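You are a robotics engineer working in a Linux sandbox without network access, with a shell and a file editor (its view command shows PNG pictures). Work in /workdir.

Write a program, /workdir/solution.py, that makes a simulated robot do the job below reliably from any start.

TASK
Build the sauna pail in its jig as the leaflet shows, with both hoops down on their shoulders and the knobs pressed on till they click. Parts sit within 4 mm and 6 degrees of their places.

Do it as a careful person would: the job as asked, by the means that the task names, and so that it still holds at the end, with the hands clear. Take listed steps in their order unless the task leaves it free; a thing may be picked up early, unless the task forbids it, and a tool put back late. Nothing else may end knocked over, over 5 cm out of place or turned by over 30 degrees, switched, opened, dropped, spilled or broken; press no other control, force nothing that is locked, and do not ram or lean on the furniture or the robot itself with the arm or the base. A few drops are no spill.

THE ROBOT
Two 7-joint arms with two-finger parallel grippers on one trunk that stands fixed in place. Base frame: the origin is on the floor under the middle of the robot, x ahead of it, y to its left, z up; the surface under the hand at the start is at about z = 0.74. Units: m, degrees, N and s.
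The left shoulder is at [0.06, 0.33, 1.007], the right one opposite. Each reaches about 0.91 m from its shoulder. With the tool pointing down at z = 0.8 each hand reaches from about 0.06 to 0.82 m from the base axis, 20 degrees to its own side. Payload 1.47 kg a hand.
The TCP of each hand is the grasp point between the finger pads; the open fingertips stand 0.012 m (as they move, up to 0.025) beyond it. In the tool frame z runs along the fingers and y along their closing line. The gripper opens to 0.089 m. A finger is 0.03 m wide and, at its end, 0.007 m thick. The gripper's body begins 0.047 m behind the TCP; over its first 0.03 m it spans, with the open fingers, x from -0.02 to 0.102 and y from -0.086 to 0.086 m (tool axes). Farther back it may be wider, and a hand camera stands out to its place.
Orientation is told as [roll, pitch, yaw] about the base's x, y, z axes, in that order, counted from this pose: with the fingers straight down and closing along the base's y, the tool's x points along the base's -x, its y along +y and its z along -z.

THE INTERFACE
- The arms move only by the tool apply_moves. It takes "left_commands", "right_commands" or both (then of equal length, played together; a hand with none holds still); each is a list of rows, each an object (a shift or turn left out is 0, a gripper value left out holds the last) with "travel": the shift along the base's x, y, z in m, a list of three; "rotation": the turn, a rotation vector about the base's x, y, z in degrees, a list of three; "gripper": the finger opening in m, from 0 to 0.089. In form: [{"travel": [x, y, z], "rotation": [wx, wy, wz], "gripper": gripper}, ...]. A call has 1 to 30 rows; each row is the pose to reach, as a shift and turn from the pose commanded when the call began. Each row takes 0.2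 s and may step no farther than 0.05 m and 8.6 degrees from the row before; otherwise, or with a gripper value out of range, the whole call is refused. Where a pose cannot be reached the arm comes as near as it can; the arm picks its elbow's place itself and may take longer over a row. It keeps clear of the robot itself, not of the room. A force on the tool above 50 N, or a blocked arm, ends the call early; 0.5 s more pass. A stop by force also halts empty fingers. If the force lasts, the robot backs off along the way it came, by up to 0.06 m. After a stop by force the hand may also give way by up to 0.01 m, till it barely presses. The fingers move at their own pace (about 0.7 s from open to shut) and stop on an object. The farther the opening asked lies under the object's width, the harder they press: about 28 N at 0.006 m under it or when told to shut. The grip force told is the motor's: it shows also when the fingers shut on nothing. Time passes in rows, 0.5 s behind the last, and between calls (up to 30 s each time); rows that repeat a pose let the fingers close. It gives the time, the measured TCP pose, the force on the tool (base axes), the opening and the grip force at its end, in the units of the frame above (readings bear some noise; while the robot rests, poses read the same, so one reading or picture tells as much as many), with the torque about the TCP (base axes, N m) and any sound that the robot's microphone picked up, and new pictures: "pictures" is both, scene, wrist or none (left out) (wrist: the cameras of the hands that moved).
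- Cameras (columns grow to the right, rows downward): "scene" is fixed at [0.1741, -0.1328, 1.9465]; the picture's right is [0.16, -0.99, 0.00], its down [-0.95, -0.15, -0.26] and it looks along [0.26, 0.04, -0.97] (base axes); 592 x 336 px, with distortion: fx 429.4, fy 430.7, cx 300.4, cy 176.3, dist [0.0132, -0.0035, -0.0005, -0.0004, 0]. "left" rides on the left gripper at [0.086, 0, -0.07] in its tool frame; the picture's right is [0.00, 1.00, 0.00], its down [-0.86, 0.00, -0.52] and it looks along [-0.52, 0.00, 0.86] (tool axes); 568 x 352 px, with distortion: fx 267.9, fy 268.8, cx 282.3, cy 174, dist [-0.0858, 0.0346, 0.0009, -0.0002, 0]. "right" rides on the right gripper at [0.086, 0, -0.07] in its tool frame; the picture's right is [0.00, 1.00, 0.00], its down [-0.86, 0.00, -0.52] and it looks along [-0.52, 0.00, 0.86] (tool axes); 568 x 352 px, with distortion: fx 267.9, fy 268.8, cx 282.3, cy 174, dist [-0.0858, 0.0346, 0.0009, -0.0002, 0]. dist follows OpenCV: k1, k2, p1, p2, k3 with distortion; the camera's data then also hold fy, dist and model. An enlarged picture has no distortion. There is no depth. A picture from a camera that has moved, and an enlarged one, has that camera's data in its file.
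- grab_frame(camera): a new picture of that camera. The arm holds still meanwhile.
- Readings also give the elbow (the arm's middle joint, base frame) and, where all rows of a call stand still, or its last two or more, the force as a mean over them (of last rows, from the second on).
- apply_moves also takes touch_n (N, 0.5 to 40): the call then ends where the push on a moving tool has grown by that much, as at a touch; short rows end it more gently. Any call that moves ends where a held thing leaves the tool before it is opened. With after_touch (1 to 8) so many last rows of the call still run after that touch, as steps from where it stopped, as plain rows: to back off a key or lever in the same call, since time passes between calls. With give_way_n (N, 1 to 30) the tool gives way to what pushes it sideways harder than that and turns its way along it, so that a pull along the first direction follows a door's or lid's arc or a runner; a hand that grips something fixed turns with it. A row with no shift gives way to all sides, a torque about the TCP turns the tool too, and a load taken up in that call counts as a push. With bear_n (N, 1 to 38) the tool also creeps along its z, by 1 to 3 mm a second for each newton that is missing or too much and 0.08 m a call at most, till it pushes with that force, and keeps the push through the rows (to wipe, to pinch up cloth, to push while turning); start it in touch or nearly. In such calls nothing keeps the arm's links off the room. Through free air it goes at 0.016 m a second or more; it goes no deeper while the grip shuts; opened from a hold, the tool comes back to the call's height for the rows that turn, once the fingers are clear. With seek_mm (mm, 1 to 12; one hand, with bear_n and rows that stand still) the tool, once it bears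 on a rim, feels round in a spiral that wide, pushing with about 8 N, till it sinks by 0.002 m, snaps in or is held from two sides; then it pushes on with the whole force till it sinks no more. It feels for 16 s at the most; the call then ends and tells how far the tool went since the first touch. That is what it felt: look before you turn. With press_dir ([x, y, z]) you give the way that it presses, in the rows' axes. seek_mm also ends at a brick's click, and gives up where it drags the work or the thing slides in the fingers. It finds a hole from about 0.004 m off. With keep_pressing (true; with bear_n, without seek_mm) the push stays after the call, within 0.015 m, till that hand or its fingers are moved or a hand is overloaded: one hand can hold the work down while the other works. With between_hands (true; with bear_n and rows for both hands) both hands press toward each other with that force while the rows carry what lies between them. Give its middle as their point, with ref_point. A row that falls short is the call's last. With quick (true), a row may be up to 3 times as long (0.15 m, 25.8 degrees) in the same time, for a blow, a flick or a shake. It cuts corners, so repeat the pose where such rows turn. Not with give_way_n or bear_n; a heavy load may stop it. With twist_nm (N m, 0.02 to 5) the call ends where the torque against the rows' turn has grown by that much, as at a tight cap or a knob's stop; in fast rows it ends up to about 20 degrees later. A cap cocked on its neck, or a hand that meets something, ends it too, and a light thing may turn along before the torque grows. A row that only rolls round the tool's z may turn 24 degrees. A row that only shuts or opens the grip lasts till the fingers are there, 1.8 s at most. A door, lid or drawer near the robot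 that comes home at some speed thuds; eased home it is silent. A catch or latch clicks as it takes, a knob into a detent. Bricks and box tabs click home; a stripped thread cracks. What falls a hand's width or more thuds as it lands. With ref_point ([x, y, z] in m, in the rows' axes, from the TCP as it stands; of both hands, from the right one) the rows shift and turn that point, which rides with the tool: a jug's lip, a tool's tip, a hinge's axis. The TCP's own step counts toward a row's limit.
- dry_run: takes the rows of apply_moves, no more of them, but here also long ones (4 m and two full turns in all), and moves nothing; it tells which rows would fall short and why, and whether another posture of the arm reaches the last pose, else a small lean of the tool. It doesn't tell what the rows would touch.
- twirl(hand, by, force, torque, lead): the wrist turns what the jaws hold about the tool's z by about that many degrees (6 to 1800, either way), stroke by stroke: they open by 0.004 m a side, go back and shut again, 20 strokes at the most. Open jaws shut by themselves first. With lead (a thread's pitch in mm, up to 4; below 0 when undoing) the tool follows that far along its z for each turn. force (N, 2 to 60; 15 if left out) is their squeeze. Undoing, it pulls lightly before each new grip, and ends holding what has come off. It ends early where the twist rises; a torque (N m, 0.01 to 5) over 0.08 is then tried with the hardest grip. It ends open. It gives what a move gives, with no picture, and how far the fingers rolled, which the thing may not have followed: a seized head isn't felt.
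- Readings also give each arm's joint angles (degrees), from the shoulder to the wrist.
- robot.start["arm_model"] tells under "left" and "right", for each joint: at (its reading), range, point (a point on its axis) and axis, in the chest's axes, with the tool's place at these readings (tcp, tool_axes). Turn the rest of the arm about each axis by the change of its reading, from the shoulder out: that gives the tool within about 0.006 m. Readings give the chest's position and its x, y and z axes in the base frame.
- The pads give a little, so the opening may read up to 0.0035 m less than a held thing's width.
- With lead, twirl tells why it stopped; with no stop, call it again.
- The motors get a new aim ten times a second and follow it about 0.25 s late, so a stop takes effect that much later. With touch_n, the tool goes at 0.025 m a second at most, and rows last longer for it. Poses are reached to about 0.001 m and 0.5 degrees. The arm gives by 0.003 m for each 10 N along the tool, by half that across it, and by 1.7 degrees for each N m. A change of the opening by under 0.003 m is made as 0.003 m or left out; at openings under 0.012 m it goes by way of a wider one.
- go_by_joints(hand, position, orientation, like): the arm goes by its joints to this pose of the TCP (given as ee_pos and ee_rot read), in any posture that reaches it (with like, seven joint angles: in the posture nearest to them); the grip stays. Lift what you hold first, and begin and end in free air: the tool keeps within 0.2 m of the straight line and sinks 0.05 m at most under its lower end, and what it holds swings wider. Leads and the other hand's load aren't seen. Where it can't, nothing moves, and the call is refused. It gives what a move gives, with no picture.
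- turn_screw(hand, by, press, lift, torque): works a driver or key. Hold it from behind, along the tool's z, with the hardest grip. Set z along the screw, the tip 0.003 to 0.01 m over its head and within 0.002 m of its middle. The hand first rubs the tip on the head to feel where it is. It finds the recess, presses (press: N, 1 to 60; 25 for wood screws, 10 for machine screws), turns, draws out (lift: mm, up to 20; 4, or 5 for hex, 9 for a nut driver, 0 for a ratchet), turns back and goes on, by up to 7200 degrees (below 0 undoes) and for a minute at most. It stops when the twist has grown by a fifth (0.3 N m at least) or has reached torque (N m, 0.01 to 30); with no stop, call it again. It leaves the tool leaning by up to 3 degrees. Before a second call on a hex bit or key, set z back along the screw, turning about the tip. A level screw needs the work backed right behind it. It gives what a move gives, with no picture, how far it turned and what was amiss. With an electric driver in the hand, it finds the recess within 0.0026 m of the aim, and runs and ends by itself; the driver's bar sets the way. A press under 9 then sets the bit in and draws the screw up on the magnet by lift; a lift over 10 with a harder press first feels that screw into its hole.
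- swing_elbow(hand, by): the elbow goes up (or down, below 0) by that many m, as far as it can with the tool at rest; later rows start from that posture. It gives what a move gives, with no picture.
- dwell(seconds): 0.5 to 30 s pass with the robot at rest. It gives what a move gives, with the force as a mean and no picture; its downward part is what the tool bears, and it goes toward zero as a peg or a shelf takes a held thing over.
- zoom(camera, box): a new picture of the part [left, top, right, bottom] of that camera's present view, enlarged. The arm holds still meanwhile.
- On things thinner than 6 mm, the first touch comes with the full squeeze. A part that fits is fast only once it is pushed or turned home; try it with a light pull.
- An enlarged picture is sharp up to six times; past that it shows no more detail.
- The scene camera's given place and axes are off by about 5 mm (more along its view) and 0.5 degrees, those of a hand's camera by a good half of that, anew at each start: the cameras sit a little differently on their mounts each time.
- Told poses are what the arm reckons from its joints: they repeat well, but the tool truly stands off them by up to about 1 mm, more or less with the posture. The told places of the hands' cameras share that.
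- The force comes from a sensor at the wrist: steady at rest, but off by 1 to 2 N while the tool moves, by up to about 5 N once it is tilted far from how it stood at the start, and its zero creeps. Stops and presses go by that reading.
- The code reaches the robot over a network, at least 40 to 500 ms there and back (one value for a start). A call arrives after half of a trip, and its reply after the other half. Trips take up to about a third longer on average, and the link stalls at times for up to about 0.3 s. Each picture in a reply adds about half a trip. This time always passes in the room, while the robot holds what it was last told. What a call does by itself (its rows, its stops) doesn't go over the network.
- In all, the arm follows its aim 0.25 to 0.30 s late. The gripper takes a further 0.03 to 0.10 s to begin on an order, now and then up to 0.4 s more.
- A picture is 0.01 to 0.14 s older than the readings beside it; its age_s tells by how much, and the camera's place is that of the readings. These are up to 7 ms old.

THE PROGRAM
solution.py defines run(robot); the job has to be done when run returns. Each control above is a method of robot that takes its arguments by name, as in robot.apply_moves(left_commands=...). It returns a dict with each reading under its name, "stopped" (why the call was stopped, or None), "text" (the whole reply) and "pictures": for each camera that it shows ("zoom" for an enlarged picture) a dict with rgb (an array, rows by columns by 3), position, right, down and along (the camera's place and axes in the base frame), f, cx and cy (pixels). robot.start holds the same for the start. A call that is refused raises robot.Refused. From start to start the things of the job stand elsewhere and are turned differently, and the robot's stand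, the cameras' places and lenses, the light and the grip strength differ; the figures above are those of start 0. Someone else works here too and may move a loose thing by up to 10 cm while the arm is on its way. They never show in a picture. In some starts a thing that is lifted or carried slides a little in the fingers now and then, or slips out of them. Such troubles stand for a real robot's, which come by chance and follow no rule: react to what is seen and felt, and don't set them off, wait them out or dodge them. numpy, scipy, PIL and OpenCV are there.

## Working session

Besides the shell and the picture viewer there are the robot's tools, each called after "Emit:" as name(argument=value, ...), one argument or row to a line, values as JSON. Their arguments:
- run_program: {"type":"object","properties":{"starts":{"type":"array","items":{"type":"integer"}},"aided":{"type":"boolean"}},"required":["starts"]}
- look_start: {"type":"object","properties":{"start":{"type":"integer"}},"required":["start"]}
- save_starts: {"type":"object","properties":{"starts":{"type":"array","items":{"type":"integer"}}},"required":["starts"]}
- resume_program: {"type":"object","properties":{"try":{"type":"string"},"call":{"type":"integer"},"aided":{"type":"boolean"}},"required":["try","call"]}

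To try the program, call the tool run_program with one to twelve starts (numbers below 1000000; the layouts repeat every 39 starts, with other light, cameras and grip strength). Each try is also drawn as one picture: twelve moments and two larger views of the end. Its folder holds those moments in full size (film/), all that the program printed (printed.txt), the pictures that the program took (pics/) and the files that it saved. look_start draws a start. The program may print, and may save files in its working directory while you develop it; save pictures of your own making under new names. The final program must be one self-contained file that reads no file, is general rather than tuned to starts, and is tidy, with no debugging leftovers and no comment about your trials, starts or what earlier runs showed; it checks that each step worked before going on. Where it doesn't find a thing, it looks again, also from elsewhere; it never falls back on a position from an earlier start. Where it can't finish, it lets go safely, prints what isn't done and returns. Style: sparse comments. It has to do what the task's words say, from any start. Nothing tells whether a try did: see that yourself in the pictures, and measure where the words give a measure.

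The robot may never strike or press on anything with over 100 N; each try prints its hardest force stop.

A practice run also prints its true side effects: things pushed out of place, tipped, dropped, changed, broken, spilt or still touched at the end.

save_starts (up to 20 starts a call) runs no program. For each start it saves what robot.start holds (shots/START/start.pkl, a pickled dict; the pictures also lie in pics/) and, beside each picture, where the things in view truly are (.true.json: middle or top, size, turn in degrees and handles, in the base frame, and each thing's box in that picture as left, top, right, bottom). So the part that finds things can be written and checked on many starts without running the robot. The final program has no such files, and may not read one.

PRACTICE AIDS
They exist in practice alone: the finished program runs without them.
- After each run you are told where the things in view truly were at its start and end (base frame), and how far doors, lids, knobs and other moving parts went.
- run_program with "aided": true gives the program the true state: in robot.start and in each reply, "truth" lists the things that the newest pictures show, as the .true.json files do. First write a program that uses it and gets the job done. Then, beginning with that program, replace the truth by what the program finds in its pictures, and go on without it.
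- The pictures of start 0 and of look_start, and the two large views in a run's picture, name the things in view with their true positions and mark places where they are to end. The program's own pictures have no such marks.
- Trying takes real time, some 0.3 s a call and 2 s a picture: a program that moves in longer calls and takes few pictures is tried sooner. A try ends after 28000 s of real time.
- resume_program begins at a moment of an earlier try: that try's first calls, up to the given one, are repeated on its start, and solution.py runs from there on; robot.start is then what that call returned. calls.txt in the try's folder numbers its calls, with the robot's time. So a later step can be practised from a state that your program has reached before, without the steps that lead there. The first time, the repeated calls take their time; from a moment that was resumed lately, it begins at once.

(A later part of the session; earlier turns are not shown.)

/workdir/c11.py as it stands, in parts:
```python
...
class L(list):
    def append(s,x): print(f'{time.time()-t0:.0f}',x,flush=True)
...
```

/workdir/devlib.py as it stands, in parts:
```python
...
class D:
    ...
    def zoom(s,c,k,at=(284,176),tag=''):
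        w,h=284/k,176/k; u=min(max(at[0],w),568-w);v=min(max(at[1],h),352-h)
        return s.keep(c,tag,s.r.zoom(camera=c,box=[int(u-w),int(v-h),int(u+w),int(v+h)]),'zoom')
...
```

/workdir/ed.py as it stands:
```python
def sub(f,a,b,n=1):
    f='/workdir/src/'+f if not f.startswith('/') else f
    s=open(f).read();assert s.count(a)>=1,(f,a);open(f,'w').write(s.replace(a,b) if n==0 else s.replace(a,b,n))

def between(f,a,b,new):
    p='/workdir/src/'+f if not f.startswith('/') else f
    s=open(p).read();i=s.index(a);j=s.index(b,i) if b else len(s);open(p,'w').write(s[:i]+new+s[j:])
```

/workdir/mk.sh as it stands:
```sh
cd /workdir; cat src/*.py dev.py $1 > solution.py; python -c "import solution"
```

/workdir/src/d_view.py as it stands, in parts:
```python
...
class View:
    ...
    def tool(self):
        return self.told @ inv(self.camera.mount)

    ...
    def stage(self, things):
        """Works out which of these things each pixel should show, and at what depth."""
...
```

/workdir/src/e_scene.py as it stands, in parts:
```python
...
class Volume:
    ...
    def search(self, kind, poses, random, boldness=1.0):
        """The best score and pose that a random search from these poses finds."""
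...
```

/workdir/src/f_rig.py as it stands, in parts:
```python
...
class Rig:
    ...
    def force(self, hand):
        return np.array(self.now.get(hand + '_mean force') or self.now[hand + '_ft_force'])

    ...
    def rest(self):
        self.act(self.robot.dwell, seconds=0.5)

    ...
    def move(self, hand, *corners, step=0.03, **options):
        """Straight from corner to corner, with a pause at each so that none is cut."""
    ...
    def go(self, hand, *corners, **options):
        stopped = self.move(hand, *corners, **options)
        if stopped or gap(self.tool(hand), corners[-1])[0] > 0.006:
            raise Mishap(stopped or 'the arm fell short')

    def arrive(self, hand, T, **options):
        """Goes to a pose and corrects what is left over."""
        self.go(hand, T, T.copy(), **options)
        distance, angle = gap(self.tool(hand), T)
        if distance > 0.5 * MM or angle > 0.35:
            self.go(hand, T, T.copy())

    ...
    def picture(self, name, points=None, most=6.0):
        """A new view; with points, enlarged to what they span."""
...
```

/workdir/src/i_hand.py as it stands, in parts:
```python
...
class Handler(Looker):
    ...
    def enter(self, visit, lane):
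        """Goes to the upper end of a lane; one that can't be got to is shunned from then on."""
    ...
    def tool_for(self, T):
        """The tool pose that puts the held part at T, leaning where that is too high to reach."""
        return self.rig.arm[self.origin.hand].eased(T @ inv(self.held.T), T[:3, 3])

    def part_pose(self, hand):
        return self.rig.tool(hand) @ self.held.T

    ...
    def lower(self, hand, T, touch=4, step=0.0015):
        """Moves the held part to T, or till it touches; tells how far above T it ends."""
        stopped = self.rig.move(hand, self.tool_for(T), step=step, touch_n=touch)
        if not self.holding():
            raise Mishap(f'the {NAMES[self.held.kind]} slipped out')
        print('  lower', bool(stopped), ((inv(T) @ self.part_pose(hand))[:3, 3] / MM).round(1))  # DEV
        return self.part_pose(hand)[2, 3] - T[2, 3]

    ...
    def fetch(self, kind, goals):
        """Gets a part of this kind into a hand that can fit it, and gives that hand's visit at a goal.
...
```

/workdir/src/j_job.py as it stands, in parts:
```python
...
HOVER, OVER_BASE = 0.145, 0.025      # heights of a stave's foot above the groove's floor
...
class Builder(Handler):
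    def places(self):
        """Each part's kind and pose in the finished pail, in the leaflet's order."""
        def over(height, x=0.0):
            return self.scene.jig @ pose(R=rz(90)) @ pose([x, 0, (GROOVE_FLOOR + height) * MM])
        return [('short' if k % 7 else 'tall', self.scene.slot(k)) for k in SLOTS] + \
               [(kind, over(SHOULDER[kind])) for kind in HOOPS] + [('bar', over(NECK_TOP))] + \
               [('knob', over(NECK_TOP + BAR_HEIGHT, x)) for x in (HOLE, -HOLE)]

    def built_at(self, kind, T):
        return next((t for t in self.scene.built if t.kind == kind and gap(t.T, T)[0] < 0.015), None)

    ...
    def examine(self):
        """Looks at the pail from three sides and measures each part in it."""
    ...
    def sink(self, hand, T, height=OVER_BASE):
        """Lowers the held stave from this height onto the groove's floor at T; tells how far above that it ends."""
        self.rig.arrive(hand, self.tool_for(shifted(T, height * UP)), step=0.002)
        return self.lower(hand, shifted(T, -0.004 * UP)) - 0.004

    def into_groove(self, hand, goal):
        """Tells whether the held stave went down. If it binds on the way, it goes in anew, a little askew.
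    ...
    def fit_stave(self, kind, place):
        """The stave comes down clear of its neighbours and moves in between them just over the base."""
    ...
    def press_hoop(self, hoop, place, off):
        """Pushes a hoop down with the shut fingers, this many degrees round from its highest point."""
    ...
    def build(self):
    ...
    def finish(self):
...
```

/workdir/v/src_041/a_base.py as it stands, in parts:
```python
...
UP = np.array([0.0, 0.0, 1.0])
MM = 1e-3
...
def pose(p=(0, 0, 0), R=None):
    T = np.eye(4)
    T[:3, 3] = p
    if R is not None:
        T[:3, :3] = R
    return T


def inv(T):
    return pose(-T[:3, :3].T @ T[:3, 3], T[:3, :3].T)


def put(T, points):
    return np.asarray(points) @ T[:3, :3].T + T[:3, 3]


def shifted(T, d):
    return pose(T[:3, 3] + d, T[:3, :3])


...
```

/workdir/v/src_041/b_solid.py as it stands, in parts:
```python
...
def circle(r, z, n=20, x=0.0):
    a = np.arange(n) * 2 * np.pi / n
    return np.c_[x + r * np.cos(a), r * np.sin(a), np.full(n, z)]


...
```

Emit:
resume_program(
  try="043_start342",
  call=147,
)

```text
start 342: the program ran to its end; ended at 623 s after 170 calls; force stops 0; side effects: stave is still touched; picture: runs/048_start342/film.png
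truly, at the start (base frame, m): tall brown stave middle [0.48, -0.246, 0.839], turned -39.0 degrees; short pale stave middle [0.559, 0.106, 0.802], turned -118.0 degrees; short pale stave middle [0.589, -0.23, 0.802], turned -56.0 degrees; short pale stave middle [0.247, -0.215, 0.802], turned -58.0 degrees; short pale stave middle [0.249, 0.046, 0.802], turned -77.0 degrees; short pale stave middle [0.265, -0.376, 0.802], turned 100.0 degrees; short pale stave middle [0.403, -0.214, 0.802], turned -133.0 degrees; tall brown stave middle [0.592, -0.039, 0.839], turned -149.0 degrees; short pale stave middle [0.323, -0.04, 0.802], turned 161.0 degrees; short pale stave middle [0.603, 0.188, 0.802], turned -153.0 degrees; short pale stave middle [0.295, -0.101, 0.749], turned 8.0 degrees; short pale stave middle [0.355, 0.246, 0.802], turned 119.0 degrees; short pale stave middle [0.323, 0.109, 0.802], turned -105.0 degrees; short pale stave middle [0.242, 0.278, 0.802], turned -21.0 degrees; wide copper hoop middle [0.536, 0.373, 0.748], turned 24.0 degrees; narrow copper hoop middle [0.401, -0.448, 0.748], turned 86.0 degrees
truly, at the end (base frame, m): tall brown stave middle [0.429, 0.096, 0.85], turned 90.0 degrees; short pale stave middle [0.559, 0.106, 0.802], turned -118.0 degrees; short pale stave middle [0.589, -0.23, 0.802], turned -56.0 degrees; short pale stave middle [0.247, -0.215, 0.802], turned -58.0 degrees; short pale stave middle [0.249, 0.046, 0.802], turned -77.0 degrees; short pale stave middle [0.265, -0.376, 0.802], turned 100.0 degrees; short pale stave middle [0.403, -0.214, 0.802], turned -133.0 degrees; tall brown stave middle [0.429, -0.052, 0.996], turned -90.0 degrees; short pale stave middle [0.323, -0.04, 0.802], turned 161.0 degrees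; short pale stave middle [0.603, 0.188, 0.802], turned -153.0 degrees; short pale stave middle [0.57, -0.359, 0.749], turned 45.0 degrees; short pale stave middle [0.355, 0.246, 0.802], turned 119.0 degrees; short pale stave middle [0.323, 0.109, 0.802], turned -105.0 degrees; short pale stave middle [0.242, 0.278, 0.802], turned -21.0 degrees; wide copper hoop middle [0.536, 0.373, 0.748], turned 24.0 degrees; narrow copper hoop middle [0.401, -0.448, 0.748], turned 86.0 degrees
[]
TRY 7 4 above 16.0 at [ 8.4  4.4 16. ] [ 0.1  0.5 -0.2] [-0.04, -0.06, -0.01]
clock 623.0 cpu 3 MB 190
```

```bash
cd /workdir && grep -v "^  lower" runs/048_start342/dev.txt | cut -c1-140; ls runs/048_start342/
```

```text
@147  tall stops 0 left [ 0.592 -0.038  0.839] tilt 0 tool 0 0 w 9 0.0 0.0 0.0 to [ 0.43  -0.047  0.75 ]
  pick 0.5 2.92 [0.0009 0.1006]
  grip 0.0096 [-0.29  0.19 -0.04] [0.0009 0.2944]
  held 0.56 0 [-0.9 -0.4  0.7] [ 0.4  0.1 -0.2]
  target 0.55 [-2.  -0.1  0. ]
TRY 0 0 above 13.7 at [ 0.8  0.1 13.7] [-0.2  0.2  0.6] [-0.06, 0.01, -0.02]
TRY -1 0 above 11.6 at [ 0.9  1.6 11.6] [-0.1  0.2  0.4] [-0.07, -0.03, -0.02]
TRY -2 0 above 12.0 at [-0.9  0.8 12. ] [ 0.  -0.3  0.4] [-0.06, -0.03, -0.01]
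TRY -3 0 above 12.3 at [-1.1  0.  12.3] [0.  0.  0.5] [-0.06, 0.01, -0.02]
TRY -4 0 above 12.9 at [-3.6  0.1 12.9] [-0.2  0.1  0.6] [-0.12, -0.01, -0.01]
TRY -5 0 above 13.4 at [-3.8  0.3 13.4] [ 0.  -0.1  1.1] [-0.05, -0.02, -0.01]
TRY -6 0 above 13.8 at [-5.   1.4 13.8] [-0.3  0.   1.2] [-0.06, -0.05, -0.01]
TRY 0 0 above 11.2 at [ 1.7  0.1 11.2] [0.  0.3 0.1] [-0.07, -0.02, -0.01]
TRY 1 0 above 10.9 at [ 2.7  1.  10.9] [ 0.1 -0.6  0.3] [-0.11, -0.05, -0.02]
TRY 1.5 0 above 10.8 at [ 3.1  0.5 10.8] [0.2 0.1 0.4] [-0.06, 0.02, -0.02]
TRY 2 0 above 10.8 at [ 3.   0.2 10.8] [0.3 0.1 0.4] [-0.08, 0.03, -0.02]
TRY 2.5 0 above 10.8 at [ 3.4 -0.1 10.8] [-0.2  0.   0.5] [-0.11, -0.08, -0.02]
TRY 3 0 above 16.6 at [ 4.6 -0.2 16.6] [-0.2  0.2  0.3] [-0.01, -0.04, -0.02]
TRY 3.5 0 above -1.2 at [ 3.6 -0.1 -1.2] [-0.3  0.6  0.3] [-0.06, -0.06, -0.01]
TRY 4 0 above -1.2 at [ 3.7 -0.6 -1.2] [0.  0.2 0.2] [0.03, -0.04, -0.02]
TRY 4.5 0 above -1.3 at [ 3.6  1.  -1.3] [-0.1  0.3  0.3] [-0.02, -0.02, -0.01]
TRY 5 0 above -1.5 at [ 4.4  0.4 -1.5] [-0.4  1.1  0.3] [0.14, -0.05, 0.0]
TRY 6 0 above 16.8 at [ 5.7 -0.7 16.8] [-0.1  0.4  0. ] [-0.05, -0.05, -0.01]
TRY 7 0 above 16.4 at [ 8.3  0.3 16.4] [ 0.   0.1 -0.1] [-0.06, -0.07, -0.02]
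TRY 0 4 above 10.7 at [ 1.2  3.7 10.7] [0.1 0.  0.4] [-0.13, -0.02, -0.01]
TRY -1 4 above 11.0 at [ 0.8  3.3 11. ] [-0.3 -0.4  0.6] [-0.04, -0.07, -0.01]
TRY -2 4 above 11.8 at [-1.3  4.  11.8] [0.1 0.1 0.5] [-0.03, 0.0, -0.01]
TRY -3 4 above 12.0 at [-1.9  2.9 12. ] [-0.1 -0.4  0.7] [-0.18, -0.11, -0.01]
TRY -4 4 above 11.9 at [-1.9  4.3 11.9] [ 0.1 -0.5  0.8] [-0.28, -0.05, 0.0]
TRY -5 4 above 12.7 at [-4.1  5.  12.7] [-0.1  0.   1. ] [-0.12, -0.06, -0.01]
TRY -6 4 above 13.0 at [-4.8  4.1 13. ] [-0.1 -0.1  0.9] [-0.04, -0.02, -0.01]
TRY 0 4 above 11.0 at [ 0.2  3.8 11. ] [0.1 0.  0.5] [-0.05, -0.01, 0.0]
TRY 1 4 above 10.3 at [ 2.7  4.  10.3] [ 0.1 -0.4  0.5] [-0.08, -0.03, -0.01]
TRY 1.5 4 above 10.3 at [ 2.4  3.  10.3] [-0.1 -0.1  0.8] [-0.18, -0.09, -0.01]
TRY 2 4 above 14.5 at [ 2.3  3.7 14.5] [-0.4  0.5  0.6] [-0.07, -0.06, -0.01]
TRY 2.5 4 above 9.9 at [3.1 3.3 9.9] [-0.1  0.3  0.5] [-0.08, -0.05, 0.0]
TRY 3 4 above 15.3 at [ 3.   4.2 15.3] [-0.4  0.4  0.6] [-0.01, 0.01, -0.01]
TRY 3.5 4 above 16.0 at [ 4.1  3.8 16. ] [-0.2  0.3  0.2] [-0.08, -0.05, 0.0]
TRY 4 4 above -1.6 at [ 3.4  4.3 -1.6] [-0.6  0.9 -0.1] [0.08, -0.03, 0.0]
TRY 4.5 4 above -1.6 at [ 3.3  4.4 -1.6] [-0.2  0.4 -0.1] [0.0, -0.02, -0.01]
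TRY 5 4 above 16.3 at [ 5.4  4.8 16.3] [-0.2  0.3 -0.3] [-0.07, -0.07, -0.01]
TRY 6 4 above 16.1 at [ 6.1  3.9 16.1] [ 0.2  0.4 -0.2] [-0.1, -0.04, -0.02]
TRY 7 4 above 16.0 at [ 8.4  4.4 16. ] [ 0.1  0.5 -0.2] [-0.04, -0.06, -0.01]
calls.txt
dev.txt
film
film.png
log0.pkl
marks.pkl
n001_pick.jpg
n002_held.jpg
n003_target.jpg
pics
printed.txt
solution.py
```

```bash
cd /workdir && python - <<'EOF'
from ed import sub,between
between('j_job.py','    def sink(self','    def fit_stave(self','''    def into_groove(self, hand, goal):
        """Tells whether the held stave went down. A foot that lands on the base slides out till the jig's rim stops it."""
        rig, out = self.rig, goal[:3, 0]
        for inward in 0 * out, -0.003 * out, -0.006 * out:
            rig.move(hand, self.tool_for(pose([*self.part_pose(hand)[:2, 3], goal[2, 3] + OVER_BASE], goal[:3, :3])), step=0.004)
            rig.arrive(hand, self.tool_for(shifted(goal, inward + OVER_BASE * UP)), step=0.002)
            landed = self.lower(hand, shifted(goal, inward - 0.004 * UP)) - 0.004
            if landed < 0.005:
                return True
            self.lower(hand, shifted(goal, 0.009 * out + (landed + 0.0005) * UP), touch=2, step=0.001)
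            rig.move(hand, shifted(rig.tool(hand), 0.0012 * out))
            if landed + 0.004 - self.lower(hand, shifted(self.part_pose(hand), -(landed + 0.004) * UP)) > 0.008:
                return True
        return False

''')
EOF
cat > x10.py <<'EOF'

RESUME=('043_start342',147)
def MAIN(b):
    rig=b.rig
    real=b.into_groove
    def trial(hand,goal):
        for x in XS.pop(0):
            print('OFFSET',x);ok=real(hand,goal@pose([x*MM,0,0]))
            print('RESULT',x,ok,(put(inv(goal),b.part_pose(hand)[:3,3])/MM).round(1),rig.force(hand))
            rig.go(hand,shifted(rig.tool(hand),(goal[2,3]+OVER_BASE-b.part_pose(hand)[2,3])*UP),step=0.004)
        return real(hand,goal)
    b.into_groove=trial
    XS=[(0,-2,2,6,8,0),(0,-2,-4,2,4,6),(),(-3,3,-2,5)]
    for k in (1,2,3,4):
        kind,place=b.places()[k]
        b.fit_stave(kind,place)
    b.examine()
EOF
sh mk.sh x10.py
```

```text
(no output)
```

Emit:
resume_program(
  try="043_start342",
  call=147,
)

```text
start 342: the program ran to its end; ended at 955 s after 349 calls; force stops 0; side effects: stave is still touched; picture: runs/049_start342/film.png
truly, at the start (base frame, m): tall brown stave middle [0.48, -0.246, 0.839], turned -39.0 degrees; short pale stave middle [0.559, 0.106, 0.802], turned -118.0 degrees; short pale stave middle [0.589, -0.23, 0.802], turned -56.0 degrees; short pale stave middle [0.247, -0.215, 0.802], turned -58.0 degrees; short pale stave middle [0.249, 0.046, 0.802], turned -77.0 degrees; short pale stave middle [0.265, -0.376, 0.802], turned 100.0 degrees; short pale stave middle [0.403, -0.214, 0.802], turned -133.0 degrees; tall brown stave middle [0.592, -0.039, 0.839], turned -149.0 degrees; short pale stave middle [0.323, -0.04, 0.802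], turned 161.0 degrees; short pale stave middle [0.603, 0.188, 0.802], turned -153.0 degrees; short pale stave middle [0.295, -0.101, 0.749], turned 8.0 degrees; short pale stave middle [0.355, 0.246, 0.802], turned 119.0 degrees; short pale stave middle [0.323, 0.109, 0.802], turned -105.0 degrees; short pale stave middle [0.242, 0.278, 0.802], turned -21.0 degrees; wide copper hoop middle [0.536, 0.373, 0.748], turned 24.0 degrees; narrow copper hoop middle [0.401, -0.448, 0.748], turned 86.0 degrees
truly, at the end (base frame, m): tall brown stave middle [0.429, 0.096, 0.85], turned 90.0 degrees; short pale stave middle [0.559, 0.106, 0.802], turned -118.0 degrees; short pale stave middle [0.589, -0.23, 0.802], turned -56.0 degrees; short pale stave middle [0.247, -0.215, 0.802], turned -58.0 degrees; short pale stave middle [0.249, 0.046, 0.802], turned -77.0 degrees; short pale stave middle [0.265, -0.376, 0.802], turned 100.0 degrees; short pale stave middle [0.403, -0.214, 0.802], turned -133.0 degrees; tall brown stave middle [0.43, -0.054, 0.998], turned -90.0 degrees; short pale stave middle [0.323, -0.04, 0.802], turned 161.0 degrees; short pale stave middle [0.603, 0.188, 0.802], turned -153.0 degrees; short pale stave middle [0.57, -0.359, 0.749], turned 45.0 degrees; short pale stave middle [0.355, 0.246, 0.802], turned 119.0 degrees; short pale stave middle [0.323, 0.109, 0.802], turned -105.0 degrees; short pale stave middle [0.242, 0.278, 0.802], turned -21.0 degrees; wide copper hoop middle [0.536, 0.373, 0.748], turned 24.0 degrees; narrow copper hoop middle [0.401, -0.448, 0.748], turned 86.0 degrees
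Traceback (most recent call last):
  File "solution.py", line 2504, in run
    with contextlib.redirect_stdout(out): MAIN(b)
                                          ~~~~^^^
  File "solution.py", line 2532, in MAIN
    b.fit_stave(kind,place)
    ~~~~~~~~~~~^^^^^^^^^^^^
  File "solution.py", line 2219, in fit_stave
    raise Mishap('a stave would not go in')
<run_path>.Mishap: a stave would not go in

clock: 954.4
left_ee_pos: [0.4305, -0.0474, 1.0744]
left_ee_rot: [0.7, -0.8, -179.8]
left_ft_force: [0.0, 0.6, -0.6]
left_wrist_torque: [-0.08, 0.01, -0.01]
left_grip_width: 0.0096
left_finger_force: 28.3
left_joint angles: [34.5, 10.4, 12.0, 86.8, -1.1, 83.1, 46.7]
left_elbow: [0.1391, 0.262, 1.286]
right_ee_pos: [0.2498, -0.6001, 1.15]
right_ee_rot: [0.0, 0.1, 40.0]
right_ft_force: [-0.4, -0.9, 1.3]
right_wrist_torque: [0.11, -0.05, 0.0]
right_grip_width: 0.0173
right_finger_force: 0.1
right_j
[]
  lower True [ 0.9  0.1 14.2]
clock 954.4 cpu 4 MB 190
```

```bash
cd /workdir && cut -c1-240 runs/049_start342/dev.txt | sed 's/  lower //' | tr '\n' ' ' | sed 's/OFFSET/\nOFFSET/g; s/@/\n@/g; s/  */ /g'
```

```text
@147 tall stops 0 left [ 0.592 -0.038 0.839] tilt 0 tool 0 0 w 9 0.0 0.0 0.0 to [ 0.43 -0.047 0.75 ] pick 0.52 2.95 [0.0007 0.2037] grip 0.0096 [-0.36 0.22 -0.08] [0.0005 0.0726] held 0.57 0 [-0.2 -0.5 2.4] [0.6 0.7 0.6] target 0.56 [-2.2 -0.2 0. ] False [1.4 0.1 0.5] 
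OFFSET 0 True [1.2 0.7 8. ] RESULT 0 True [1.2 0.7 4. ] [ 0.2 -0.7 -0.4] 
OFFSET -2 True [ 0.5 0.5 20.6] False [-2.9 0.2 -0.3] True [-0.2 0.3 19.4] True [ 0.7 1.4 22.3] True [-3.2 -0.2 -0.6] True [ 0.3 -0.7 19.9] True [ 0.6 -0.2 23.8] True [-3.3 0.8 -0.1] True [ 0.2 0.6 20.3] RESULT -2 False [ 4.7 1.2 17.1] [-0.1 0.5 0.4] 
OFFSET 2 True [ 1.1 0.5 20.9] True [-6.1 0.2 0.2] True [ 0.3 0.1 19.8] True [ 0.2 0.5 21.5] True [-6.2 0.3 -0.2] True [-0.2 -0.1 20.2] True [ 0.7 1.1 22.6] True [-7.7 0.7 -0.6] True [ 0.3 0.6 21.5] RESULT 2 False [ 3.9 1.3 17.5] [-0.2 0.5 1. ] 
OFFSET 6 True [ 0.1 1. 24.8] False [ 0.3 -1.7 0.5] True [-0. 0. 24.3] True [-0.1 0.6 20.6] True [-9.9 -0.4 0.2] True [ 0.2 0.4 19.5] True [ 0.4 0.8 21.3] True [-10.3 -0.5 -0.7] True [-0.1 0.3 20.9] RESULT 6 False [ 5.3 -0.3 16.7] [0.2 1.2 0.2] 
OFFSET 8 True [-0.4 -0.2 24.6] False [ 0.3 0.4 -0.6] True [ 0.6 0.6 23.6] True [ 0.3 0.1 24.5] False [-0.3 0.5 0.3] True [ 0.4 0.5 24.2] True [ 0.6 0.2 20.4] True [-11.9 0.6 0.2] True [-0.1 -0.1 19.2] RESULT 8 False [ 5.2 0.5 15.8] [-0.7 1.9 0.3] 
OFFSET 0 True [ 1. -0. 20.4] True [-4.3 -0.1 0. ] True [-0. 0.2 19.9] True [ 0.2 0.3 21.3] True [-5.7 -0.1 0.4] True [ 0.3 -0.5 19.1] True [-0.2 0.7 22.3] True [-4.9 -0.9 0.2] True [-0.1 0.7 18.9] RESULT 0 False [ 4.6 0.4 15.6] [-0.2 0.9 1. ] True [ 1.5 0.1 19.7] True [-4.7 0.5 -0.1] True [ 0.3 -0. 19.7] True [ 0.5 1.3 20.9] True [-4.5 -0.3 -0.1] True [ 0.5 0.3 19.2] True [ 0.5 -0.3 22. ] True [-4.5 -0.7 0.4] True [-0.2 0.5 18.9] held 0.63 0 [-0.5 -0. 2. ] [0.1 0.1 0.1] target 0.38 [-1.5 -0.2 -0. ] False [-1.5 1.6 0.3] 
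OFFSET 0 True [ 0.8 -0.1 17.7] True [-5.5 -0.7 -0.3] True [ 0.3 -0.1 17.5] True [ 0.7 -0.2 18.1] True [-6.1 -0.4 -0.3] True [ 0.4 0.3 17.7] True [ 1. 0.6 18.8] True [-4.6 0.3 0.7] True [-0.5 -1. 15.2] RESULT 0 False [ 3.7 -0.9 12.5] [-0.3 1.7 1.2] 
OFFSET -2 True [ 1.5 0.2 17.2] False [-3.4 -0.3 -0.5] True [-1. -0. 16.9] True [ 0.9 -0.2 18.4] True [-3.7 0. 0.5] True [ 0.2 0.3 15.1] True [ 1.1 0. 19. ] True [-4.2 0.3 0.2] True [-0.7 0.6 16.2] RESULT -2 False [ 2.8 0.9 12.9] [0.3 0.4 0.7] 
OFFSET -4 True [ 0.7 0. 17.7] True [-2.2 0.2 0.5] True [-0.1 0.5 14.8] True [ 1.8 -0.3 18.2] False [-1.9 -0.3 0.4] True [-0.4 0.8 15. ] True [ 0.3 0.2 19.8] False [-0.8 0.3 -0.5] True [-0.1 0.7 19.9] RESULT -4 False [ 7.2 -0.5 16. ] [-0.2 0.2 -0.1] 
OFFSET 2 True [ 0.3 -0. 16.1] True [-7.6 0.1 0.2] True [ 0.1 0.4 16.7] True [ 0.8 -0.8 16.2] True [-7.9 -0.7 -0.3] True [ 0.1 0.9 15.4] True [ 0.6 -1.4 16.9] True [-9. -0.4 0.7] True [ 0.2 0.6 14.5] RESULT 2 False [ 3.2 0.3 11.7] [0. 0.8 0.1] 
OFFSET 4 True [-0.1 -0.2 19.5] False [-1.1 -0.1 0.4] True [ 0.1 0.3 19.3] True [ 0. 0.4 15.2] True [-9.4 0.3 0.2] True [ 0.3 -0.3 15.2] True [ 0.6 -0.3 15.5] True [-9.3 0.1 -0.4] True [ 0. 0.9 14.3] RESULT 4 False [ 3.7 0.9 10.6] [-0.1 1. 0.2] 
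OFFSET 6 True [-0.3 0.8 19.3] False [-0.1 0.1 0.4] True [ 0.2 0.4 18.9] True [-0.4 0.8 14.3] True [-12.3 0.3 0.6] True [ 0.4 -0. 13.8] True [ 1.2 0.4 14.1] True [-12.4 -0. -0.1] True [ 0.4 0.3 13.7] RESULT 6 False [ 2.9 0.2 10.1] [0.5 1.1 1.1] True [ 1.3 0.9 14.1] True [-6.3 0.5 -0.1] True [-0.3 -0. 14.2] True [ 0.7 0.5 15.3] True [-5.8 0.2 -0.3] True [ 0.9 -0.3 14.7] True [ 2.1 0.5 15.9] True [-6.2 0.1 0.3] True [-0. -0.3 13.7] held 0.61 0 [-0.5 0.1 -0.2] [-0.1 -0.4 -0.6] target 0.45 [-1.1 -0.3 -0. ] False [-0.4 0.8 -0.1] True [ 0.4 0.4 14.7] True [-5.9 0.7 -0.3] True [-0.1 -0.5 13.6] True [ 1.2 1. 15. ] True [-6.1 -0.3 0.8] True [-0.3 -0.2 14.4] True [ 1. 1. 16.2] True [-6.9 -0.2 0. ] True [ 0.9 0.1 14.2] 
```

```bash
cd /workdir && python - <<'EOF'
import glob,re,numpy as np
R={'tall':[],'short':[]}
for f in sorted(glob.glob('runs/0[34]*/dev.txt')):
    if int(f[5:8])>43: continue
    L=open(f).read().splitlines();cur=''
    for i,l in enumerate(L):
        m=re.search(r'@(\d+)  (\w+) stops (\d)',l)
        if m: cur=m.groups()
        if l.startswith('  target') and cur and cur[1] in R and cur[2]=='0' and i+2<len(L) and L[i+2].startswith('  lower'):
            R[cur[1]].append([float(x) for x in re.findall(r'-?\d+\.?\d*',L[i+2])]+[float(x) for x in re.findall(r'-?\d+\.?\d*',l)][1:3])
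for k,v in R.items():
    v=np.array(v);ok=v[:,2]<9
    print(k,len(v),'rim',((v[:,2]>18.5)).sum(),'base',((v[:,2]>9)&(v[:,2]<18.5)).sum(),'x',v[ok,0].mean().round(2),v[ok,0].std().round(2),'target',v[:,3].mean().round(2),v[:,3].std().round(2));print(v[~ok])
EOF
cat > x11.py <<'EOF'

RESUME=('043_start342',147)
def MAIN(b):
    S,rig=b.scene,b.rig
    kind,place=b.places()[1]
    visit=b.fetch(kind,[place]);hand=visit.hand
    b.enter(visit,visit.loaded)
    goal=place
    rig.arrive(hand,b.tool_for(shifted(goal,HOVER*UP)),step=0.015)
    g=goal@pose([-3*MM,0,0])
    def shot(n):
        rig.rest();v=rig.picture(hand,put(S.jig,circle(100,25)*MM));v.stage(S.things);b.note(n,v)
        p=rig.robot.zoom(camera='scene',box=[215,135,313,191])['pictures']['zoom'];cv2.imwrite(n+'_s.jpg',p['rgb'][...,::-1])
    rig.arrive(hand,b.tool_for(shifted(g,0.027*UP)),step=0.01);shot('before')
    a=b.lower(hand,shifted(g,-0.004*UP),touch=2.5)-0.004;shot('on')
    rig.go(hand,b.tool_for(shifted(g,0.027*UP)),step=0.005);shot('after')
EOF
sh mk.sh x11.py
```

```text
tall 98 rim 0 base 19 x -0.0 0.61 target -0.49 0.71
[[-0.1  0.3 15.7 -0.7  0.9]
 [ 0.2 -0.1 15.8 -1.8 -0.1]
 [ 0.8  1.  15.9 -1.6 -0.3]
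 [ 0.5  0.3 13.7 -1.6 -0.4]
 [ 1.6  0.4 16.9 -1.9 -0.4]
 [ 1.   0.4 16.9 -1.7 -0.3]
 [ 0.9 -0.4 17.  -1.3 -0.3]
 [ 1.3  0.7 18.  -1.5  0.1]
 [ 0.7  0.9 17.2 -1.5  0.1]
 [ 1.9  0.8 17.1 -1.3 -0.1]
 [ 0.6  0.2 18.  -1.6  0. ]
 [ 1.1  0.1 16.6 -1.6  0. ]
 [ 1.2  0.7 16.8 -1.7  0. ]
 [ 1.2 -0.4 17.7 -1.7  0. ]
 [ 1.2  0.5 17.3 -1.4  0.2]
 [ 0.8 -0.2 17.6 -1.5  0.1]
 [ 1.2 -0.4 15.2 -1.2  0.1]
 [ 1.5  0.4 15.3 -1.3 -0.1]
 [ 1.   0.2 14.4 -1.   0.1]]
short 464 rim 5 base 0 x 0.03 0.5 target -0.26 0.54
[[ 1.1  0.4 21.8  0.6 -0.3]
 [ 0.9 -1.2 20.1  0.2  1.5]
 [ 0.7 -0.  21.5  0.1 -0.1]
 [ 0.7 -0.1 21.8  0.3  0.8]
 [-0.1 -0.2  9.  -0.1 -0.2]
 [ 1.4  0.2 21.9 -3.4  0.1]]
```

Emit:
resume_program(
  try="043_start342",
  call=147,
)

```text
start 342: the program ran to its end; ended at 355 s after 30 calls; force stops 0; side effects: stave is still touched; picture: runs/050_start342/film.png
truly, at the start (base frame, m): tall brown stave middle [0.48, -0.246, 0.839], turned -39.0 degrees; short pale stave middle [0.559, 0.106, 0.802], turned -118.0 degrees; short pale stave middle [0.589, -0.23, 0.802], turned -56.0 degrees; short pale stave middle [0.247, -0.215, 0.802], turned -58.0 degrees; short pale stave middle [0.249, 0.046, 0.802], turned -77.0 degrees; short pale stave middle [0.265, -0.376, 0.802], turned 100.0 degrees; short pale stave middle [0.403, -0.214, 0.802], turned -133.0 degrees; tall brown stave middle [0.592, -0.039, 0.839], turned -149.0 degrees; short pale stave middle [0.323, -0.04, 0.802], turned 161.0 degrees; short pale stave middle [0.603, 0.188, 0.802], turned -153.0 degrees; short pale stave middle [0.295, -0.101, 0.749], turned 8.0 degrees; short pale stave middle [0.355, 0.246, 0.802], turned 119.0 degrees; short pale stave middle [0.323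, 0.109, 0.802], turned -105.0 degrees; short pale stave middle [0.242, 0.278, 0.802], turned -21.0 degrees; wide copper hoop middle [0.536, 0.373, 0.748], turned 24.0 degrees; narrow copper hoop middle [0.401, -0.448, 0.748], turned 86.0 degrees
truly, at the end (base frame, m): tall brown stave middle [0.429, 0.096, 0.85], turned 90.0 degrees; short pale stave middle [0.559, 0.106, 0.802], turned -118.0 degrees; short pale stave middle [0.589, -0.23, 0.802], turned -56.0 degrees; short pale stave middle [0.247, -0.215, 0.802], turned -58.0 degrees; short pale stave middle [0.249, 0.046, 0.802], turned -77.0 degrees; short pale stave middle [0.265, -0.376, 0.802], turned 100.0 degrees; short pale stave middle [0.403, -0.214, 0.802], turned -133.0 degrees; tall brown stave middle [0.43, -0.051, 0.877], turned -90.0 degrees; short pale stave middle [0.323, -0.04, 0.802], turned 161.0 degrees; short pale stave middle [0.603, 0.188, 0.802], turned -153.0 degrees; short pale stave middle [0.57, -0.359, 0.749], turned 45.0 degrees; short pale stave middle [0.355, 0.246, 0.802], turned 119.0 degrees; short pale stave middle [0.323, 0.109, 0.802], turned -105.0 degrees; short pale stave middle [0.242, 0.278, 0.802], turned -21.0 degrees; wide copper hoop middle [0.536, 0.373, 0.748], turned 24.0 degrees; narrow copper hoop middle [0.401, -0.448, 0.748], turned 86.0 degrees
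[]
  lower True [-0.5 -0.7 22.7]
clock 354.3 cpu 3 MB 190
```

```bash
cd /workdir && cat runs/050_start342/dev.txt | cut -c1-150; python -c "
import cv2,glob,numpy as np
f=sorted(glob.glob('runs/050_start342/n00[234]*.jpg'));print(f)
cv2.imwrite('v/a.png',np.vstack([cv2.imread(x) for x in f[:2]]))"
```

```text
@147  tall stops 0 left [ 0.592 -0.038  0.839] tilt 0 tool 0 0 w 9 0.0 0.0 0.0 to [ 0.43  -0.047  0.75 ]
  pick 0.52 2.95 [0.0006 0.7314]
  grip 0.0096 [0.07 0.48 0.04] [0.0008 0.1484]
  lower True [-0.5 -0.7 22.7]
['runs/050_start342/n002_before.jpg', 'runs/050_start342/n003_on.jpg', 'runs/050_start342/n004_after.jpg']
```

View /workdir/v/a.png

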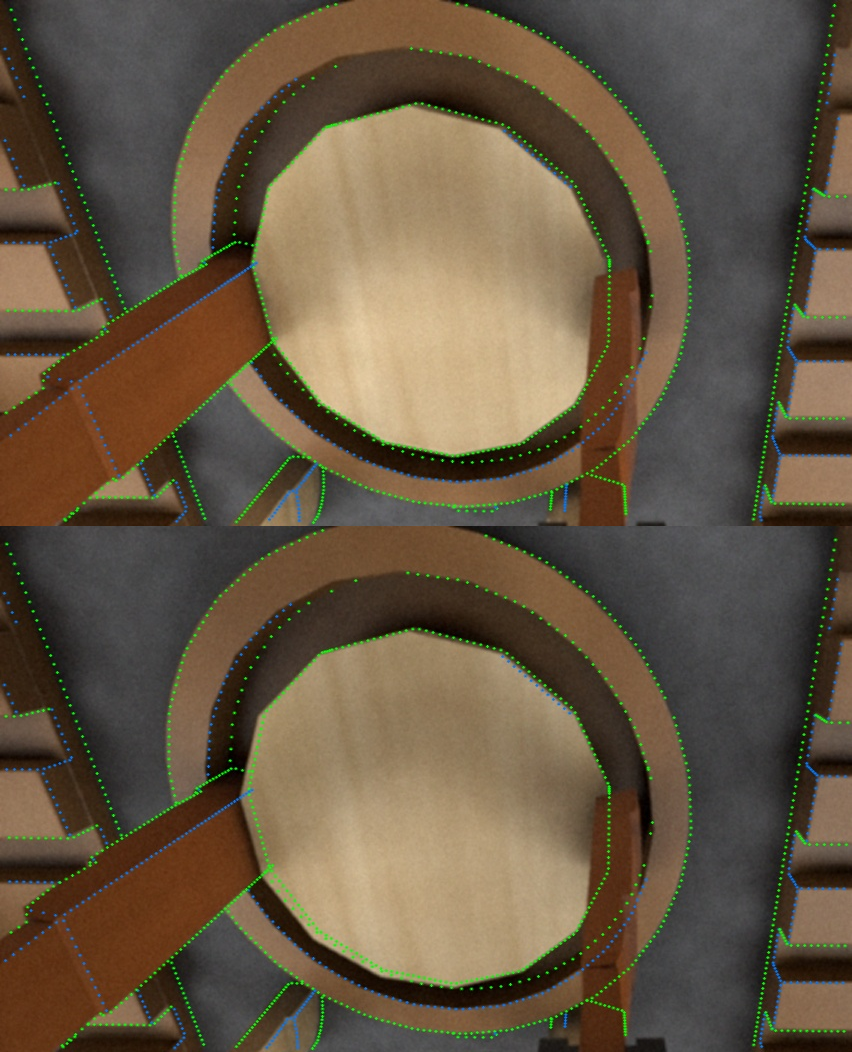

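```bash
cd /workdir && python - <<'EOF'
from ed import sub,between
between('j_job.py','    def into_groove(self','    def fit_stave(self','''    def into_groove(self, hand, goal):
        """Tells whether the held stave went down.

        The base lies loose and tips under a foot, so a stave that misses the groove feels its way in from the jig's rim.
        """
        def sink(x, height):
            self.rig.arrive(hand, self.tool_for(goal @ pose([x, 0, height])), step=0.002)
            return self.lower(hand, goal @ pose([x, 0, -0.004])) - 0.004

        if sink(0.001 if self.held.kind == 'tall' else 0, OVER_BASE) < 0.005:
            return True
        self.rig.go(hand, self.tool_for(goal @ pose(OVER_BASE * UP)), step=0.003)
        rim = sink(0.007, OVER_BASE)
        return rim < 0.005 or any(sink(x * MM, rim + 0.0012) < rim - 0.012 for x in np.arange(5.5, -6, -1.5))

''')
EOF
sed -i 's/XS=.*/XS=[(0,-2,-3,6,8,-2),(0,-3,4),(),(-3,3,5)]+[()]*9/' x10.py
sh mk.sh x10.py
```

```text
(no output)
```

Emit:
resume_program(
  try="043_start342",
  call=147,
)

```text
start 342: the program ran to its end; ended at 919 s after 349 calls; force stops 0; side effects: none; picture: runs/051_start342/film.png
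truly, at the start (base frame, m): tall brown stave middle [0.48, -0.246, 0.839], turned -39.0 degrees; short pale stave middle [0.559, 0.106, 0.802], turned -118.0 degrees; short pale stave middle [0.589, -0.23, 0.802], turned -56.0 degrees; short pale stave middle [0.247, -0.215, 0.802], turned -58.0 degrees; short pale stave middle [0.249, 0.046, 0.802], turned -77.0 degrees; short pale stave middle [0.265, -0.376, 0.802], turned 100.0 degrees; short pale stave middle [0.403, -0.214, 0.802], turned -133.0 degrees; tall brown stave middle [0.592, -0.039, 0.839], turned -149.0 degrees; short pale stave middle [0.323, -0.04, 0.802], turned 161.0 degrees; short pale stave middle [0.603, 0.188, 0.802], turned -153.0 degrees; short pale stave middle [0.295, -0.101, 0.749], turned 8.0 degrees; short pale stave middle [0.355, 0.246, 0.802], turned 119.0 degrees; short pale stave middle [0.323, 0.109, 0.802], turned -105.0 degrees; short pale stave middle [0.242, 0.278, 0.802], turned -21.0 degrees; wide copper hoop middle [0.536, 0.373, 0.748], turned 24.0 degrees; narrow copper hoop middle [0.401, -0.448, 0.748], turned 86.0 degrees
truly, at the end (base frame, m): tall brown stave middle [0.427, 0.096, 0.849], turned 92.0 degrees; short pale stave middle [0.559, 0.106, 0.802], turned -118.0 degrees; short pale stave middle [0.589, -0.23, 0.802], turned -56.0 degrees; short pale stave middle [0.464, -0.048, 0.813], turned -63.0 degrees; short pale stave middle [0.488, 0.069, 0.813], turned 39.0 degrees; short pale stave middle [0.461, 0.089, 0.813], turned 66.0 degrees; short pale stave middle [0.403, -0.214, 0.802], turned -133.0 degrees; tall brown stave middle [0.43, -0.055, 0.85], turned -90.0 degrees; short pale stave middle [0.323, -0.04, 0.802], turned 161.0 degrees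; short pale stave middle [0.603, 0.188, 0.802], turned -153.0 degrees; short pale stave middle [0.57, -0.359, 0.749], turned 45.0 degrees; short pale stave middle [0.355, 0.246, 0.802], turned 119.0 degrees; short pale stave middle [0.323, 0.109, 0.802], turned -105.0 degrees; short pale stave middle [0.242, 0.278, 0.802], turned -21.0 degrees; wide copper hoop middle [0.536, 0.373, 0.748], turned 24.0 degrees; narrow copper hoop middle [0.401, -0.448, 0.748], turned 86.0 degrees
[]
, ('t', 0.51, 2.95, [0.5, -0.1, -0.4]), ('s', 0.49, 2.42, [-0.3, 2.1, -0.5]), ('s', 0.54, 2.43, [0.3, 1.0, -1.1]), ('s', 0.5, 2.21, [0.6, 2.1, -0.7])]
clock 918.0 cpu 8 MB 190
```

```bash
cd /workdir && cut -c1-340 runs/051_start342/dev.txt | sed 's/  lower //' | tr '\n' ' ' | sed 's/OFFSET/\nOFFSET/g; s/@/\n@/g; s/  */ /g'
```

```text
@147 tall stops 0 left [ 0.592 -0.038 0.839] tilt 0 tool 0 0 w 9 0.0 0.0 0.0 to [ 0.43 -0.047 0.75 ] pick 0.52 2.94 [0.0008 0.2941] grip 0.0096 [ 0.02 0.19 -0.13] [0.0003 0.3478] held 0.61 0 [-1. -0.4 0.6] [ 0.4 -0.2 -0. ] target 0.56 [-1.9 -0.1 0. ] False [-0.1 -0.7 -0.3] 
OFFSET 0 True [0.2 1.3 3.5] RESULT 0 True [ 1.2 1.3 -0.5] [ 0. -0.1 0.1] 
OFFSET -2 True [1.1 0.5 3. ] RESULT -2 True [ 0.1 0.5 -1. ] [-0.6 -1.4 0.4] 
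OFFSET -3 True [ 1.5 -0.7 16.1] True [ 1. 0.8 21. ] True [0.9 0.1 2.9] RESULT -3 True [ 3.4 0.1 -1.1] [-0.1 0.1 0.1] 
OFFSET 6 True [-1.1 -0.3 21. ] True [-0.4 0.1 20.9] True [-0.1 0.9 20.9] True [ 0.2 0.1 20.9] True [-0.1 0.4 20.9] True [ 1.4 -0.5 20.9] True [-0.2 -1. 21. ] True [-0.3 -1. 2.8] RESULT 6 True [ 3.7 -1. -1.2] [ 0.1 0.7 -0.2] 
OFFSET 8 True [ 0.1 -0.2 21. ] True [-0.3 0.7 20.7] True [ 0.2 -0.6 20.5] True [ 0. -0.8 20.7] True [-0.7 0.7 20.8] True [ 0.5 0.1 20.5] True [ 0.7 0.2 20.6] True [ 0.6 0.3 20.5] True [ 0.2 0.4 20.1] True [ 0.4 -0.1 2.6] RESULT 8 True [ 3.4 -0.1 -1.4] [-0.2 0.7 -0.1] 
OFFSET -2 True [ 1.7 0.6 14.9] True [ 0.2 -0. 20.7] True [-0.9 -0.5 2.4] RESULT -2 True [ 2.6 -0.5 -1.6] [-0.2 0.5 0.2] True [ 0.3 -0.5 14.6] True [ 0.1 -0.2 20.5] True [ 1.2 0.2 20.3] True [ 0.8 0.3 20.3] True [0.3 0.5 2.1] placed 0.51 [-0.3 0.3 -0.5] [-0.1 0.1 -0.2] 
@276 short stops 0 right [ 0.265 -0.376 0.802] tilt 0 tool 20 20 w 12 0.1 1.0 0.8 to [0.459 0.083 0.75 ] pick 0.55 1.94 [0.0006 0.5455] grip 0.0112 [-0.59 -1.04 0.95] [0.0008 0.4375] held 0.6 0 [-0.3 0.3 -0.2] [ 0.1 -0.1 -0.3] target 0.62 [-0.1 -1.4 -0. ] False [-0.5 -0.7 0.3] 
OFFSET 0 True [0.4 1. 4.4] RESULT 0 True [0.4 1. 0.4] [-0.8 -1.1 0.8] 
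OFFSET -3 True [ 0.8 -0.4 20.8] True [-0.5 -0.1 22. ] True [ 1. -0.1 22.1] True [ 0.7 -0.4 22. ] True [-0.5 0.8 4.1] RESULT -3 True [-1. 0.8 0.1] [-0.6 -1. 0.9] 
OFFSET 4 True [ 0.3 1. 22.1] True [ 0.1 0.6 22.1] True [ 0.9 0.5 21.8] True [-0.4 0.4 22.1] True [ 1.6 0. 21.8] True [ 0.4 -0. 21.9] True [ 0.5 -0.3 21.9] True [-0.3 0. 21.8] True [ 0.1 -0.2 3.8] RESULT 4 True [ 0.6 -0.2 -0.2] [-0.8 -1. 0.6] True [-0.1 -0.8 3.7] placed 0.55 [ 0.4 -0.4 -0.5] [-0.4 -0.4 0.2] 
@357 short stops 0 right [ 0.247 -0.214 0.802] tilt 0 tool 20 20 w 12 0.1 1.0 0.6 to [ 0.459 -0.04 0.75 ] pick 0.56 1.72 [0.0006 0.3281] grip 0.0112 [-0.63 -0.64 1.53] [0.0011 0.3112] held 0.62 0 [-1. 0.2 -1. ] [ 0.2 -0.4 0.4] target 0.68 [ 0.2 0.2 -0. ] False [-0.3 0.1 0.5] True [-0.3 0.6 4.5] placed 0.57 [-0.2 0.4 -0.2] [0.1 0.4 0.2] 
@387 short stops 0 right [0.248 0.047 0.803] tilt 0 tool 2 2 w 12 0.0 0.0 -1.3 to [0.483 0.064 0.75 ] pick 0.65 1.98 [0.0006 0.4148] grip 0.0112 [-0.21 -0.37 1.14] [0.001 0.364] held 0.68 0 [-1.1 0.2 -0.5] [-0.2 -1.5 -0.3] target 0.64 [-0.4 0. -0. ] False [0.2 0.4 0.2] 
OFFSET -3 True [ 1.3 0. 19.6] True [ 0.8 0.1 20.2] True [ 0.1 0.4 20.3] False [-0.2 -0.2 2.2] RESULT -3 True [ 0.8 -0.2 -1.8] [-0.7 -1.1 3.9] 
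OFFSET 3 True [ 0. -0.2 20.5] True [ 1. 0.6 20.3] True [-0.3 -0. 20.4] True [ 0.2 0.1 20.3] True [ 0. -0.3 20.4] True [ 0.9 0.5 20. ] True [ 0.4 -1.2 20.4] True [0.3 0.3 2.1] RESULT 3 True [ 1.3 0.3 -1.9] [-0.2 -0.8 1.1] 
OFFSET 5 True [-0.1 0.4 20.2] True [ 0. 0.6 20.2] True [ 0.2 -0.3 20. ] True [ 0.1 -0.1 20. ] True [-0.1 -0.4 20. ] True [ 0.2 0.3 20. ] True [-0.5 -0.2 20.2] True [ 0.5 0.4 20. ] True [-0. -0.5 2. ] RESULT 5 True [ 1.5 -0.5 -2. ] [-0.6 -1. 1.2] True [ 1.1 -0.7 1.8] placed 0.54 [-0.1 0.2 -0.3] [0.1 0.1 0. ] 
@486 examine examined [('t', 0.49, 2.79, [0.3, 3.0, 0.2]), ('t', 0.51, 2.95, [0.5, -0.1, -0.4]), ('s', 0.49, 2.42, [-0.3, 2.1, -0.5]), ('s', 0.54, 2.43, [0.3, 1.0, -1.1]), ('s', 0.5, 2.21, [0.6, 2.1, -0.7])] 
```

```bash
cd /workdir && cat > x12.py <<'EOF'

RESUME=('043_start349',543)
def MAIN(b):
    real=b.fit_hoop
    def fit(kind,place):
        real(kind,place)
        hoop=b.built_at(kind,place)
        for off in (0,100,-100):
            b.press_hoop(hoop,place,off)
        b.examine()
    b.fit_hoop=fit
    try: b.build()
    finally: b.finish()
EOF
sh mk.sh x12.py
```

```text
(no output)
```

Emit:
resume_program(
  try="043_start349",
  call=543,
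)

```text
start 349: the program ran to its end; ended at 2111 s after 681 calls; force stops 0; side effects: none; picture: runs/052_start349/film.png
truly, at the start (base frame, m): tall brown stave middle [0.592, -0.242, 0.839], turned -148.0 degrees; short pale stave middle [0.367, -0.436, 0.802], turned 74.0 degrees; short pale stave middle [0.578, -0.136, 0.802], turned 163.0 degrees; short pale stave middle [0.367, -0.584, 0.802], turned 12.0 degrees; short pale stave middle [0.26, -0.61, 0.802], turned 9.0 degrees; short pale stave middle [0.274, -0.557, 0.802], turned 70.0 degrees; short pale stave middle [0.374, -0.293, 0.802], turned 69.0 degrees; tall brown stave middle [0.331, 0.132, 0.839], turned 22.0 degrees; short pale stave middle [0.501, -0.054, 0.802], turned 79.0 degrees; short pale stave middle [0.32, -0.061, 0.802], turned 121.0 degrees; short pale stave middle [0.342, 0.051, 0.802], turned 33.0 degrees; short pale stave middle [0.254, -0.167, 0.802], turned -166.0 degrees; wide copper hoop middle [0.524, 0.136, 0.748], turned 81.0 degrees; narrow copper hoop middle [0.575, -0.542, 0.748], turned 78.0 degrees; pail handle bar middle [0.325, 0.218, 0.747], turned -178.0 degrees; handle knob middle [0.294, -0.224, 0.749], turned 112.0 degrees
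truly, at the end (base frame, m): tall brown stave middle [0.43, -0.255, 0.849], turned -90.0 degrees; short pale stave middle [0.371, -0.228, 0.812], turned -141.0 degrees; short pale stave middle [0.397, -0.249, 0.812], turned -116.0 degrees; short pale stave middle [0.397, -0.113, 0.812], turned 116.0 degrees; short pale stave middle [0.488, -0.133, 0.812], turned 39.0 degrees; short pale stave middle [0.488, -0.228, 0.812], turned -39.0 degrees; short pale stave middle [0.371, -0.134, 0.812], turned 141.0 degrees; tall brown stave middle [0.43, -0.105, 0.849], turned 90.0 degrees; short pale stave middle [0.357, -0.198, 0.813], turned -167.0 degrees; short pale stave middle [0.503, -0.198, 0.812], turned -13.0 degrees; short pale stave middle [0.462, -0.249, 0.812], turned -65.0 degrees; short pale stave middle [0.356, -0.165, 0.812], turned 167.0 degrees; short pale stave middle [0.462, -0.113, 0.812], turned 64.0 degrees; short pale stave middle [0.504, -0.165, 0.812], turned 13.0 degrees; wide copper hoop middle [0.43, -0.181, 0.789], turned -151.0 degrees; narrow copper hoop middle [0.43, -0.181, 0.854], turned -108.0 degrees
[('the fingers missed a part.', 1), ('stopped in row 6 (right hand): the held thing', 1), ('the knob does not sit in the fingers as it sh', 1)]
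The pail is built.
clock 2110.8 cpu 91 MB 431
```

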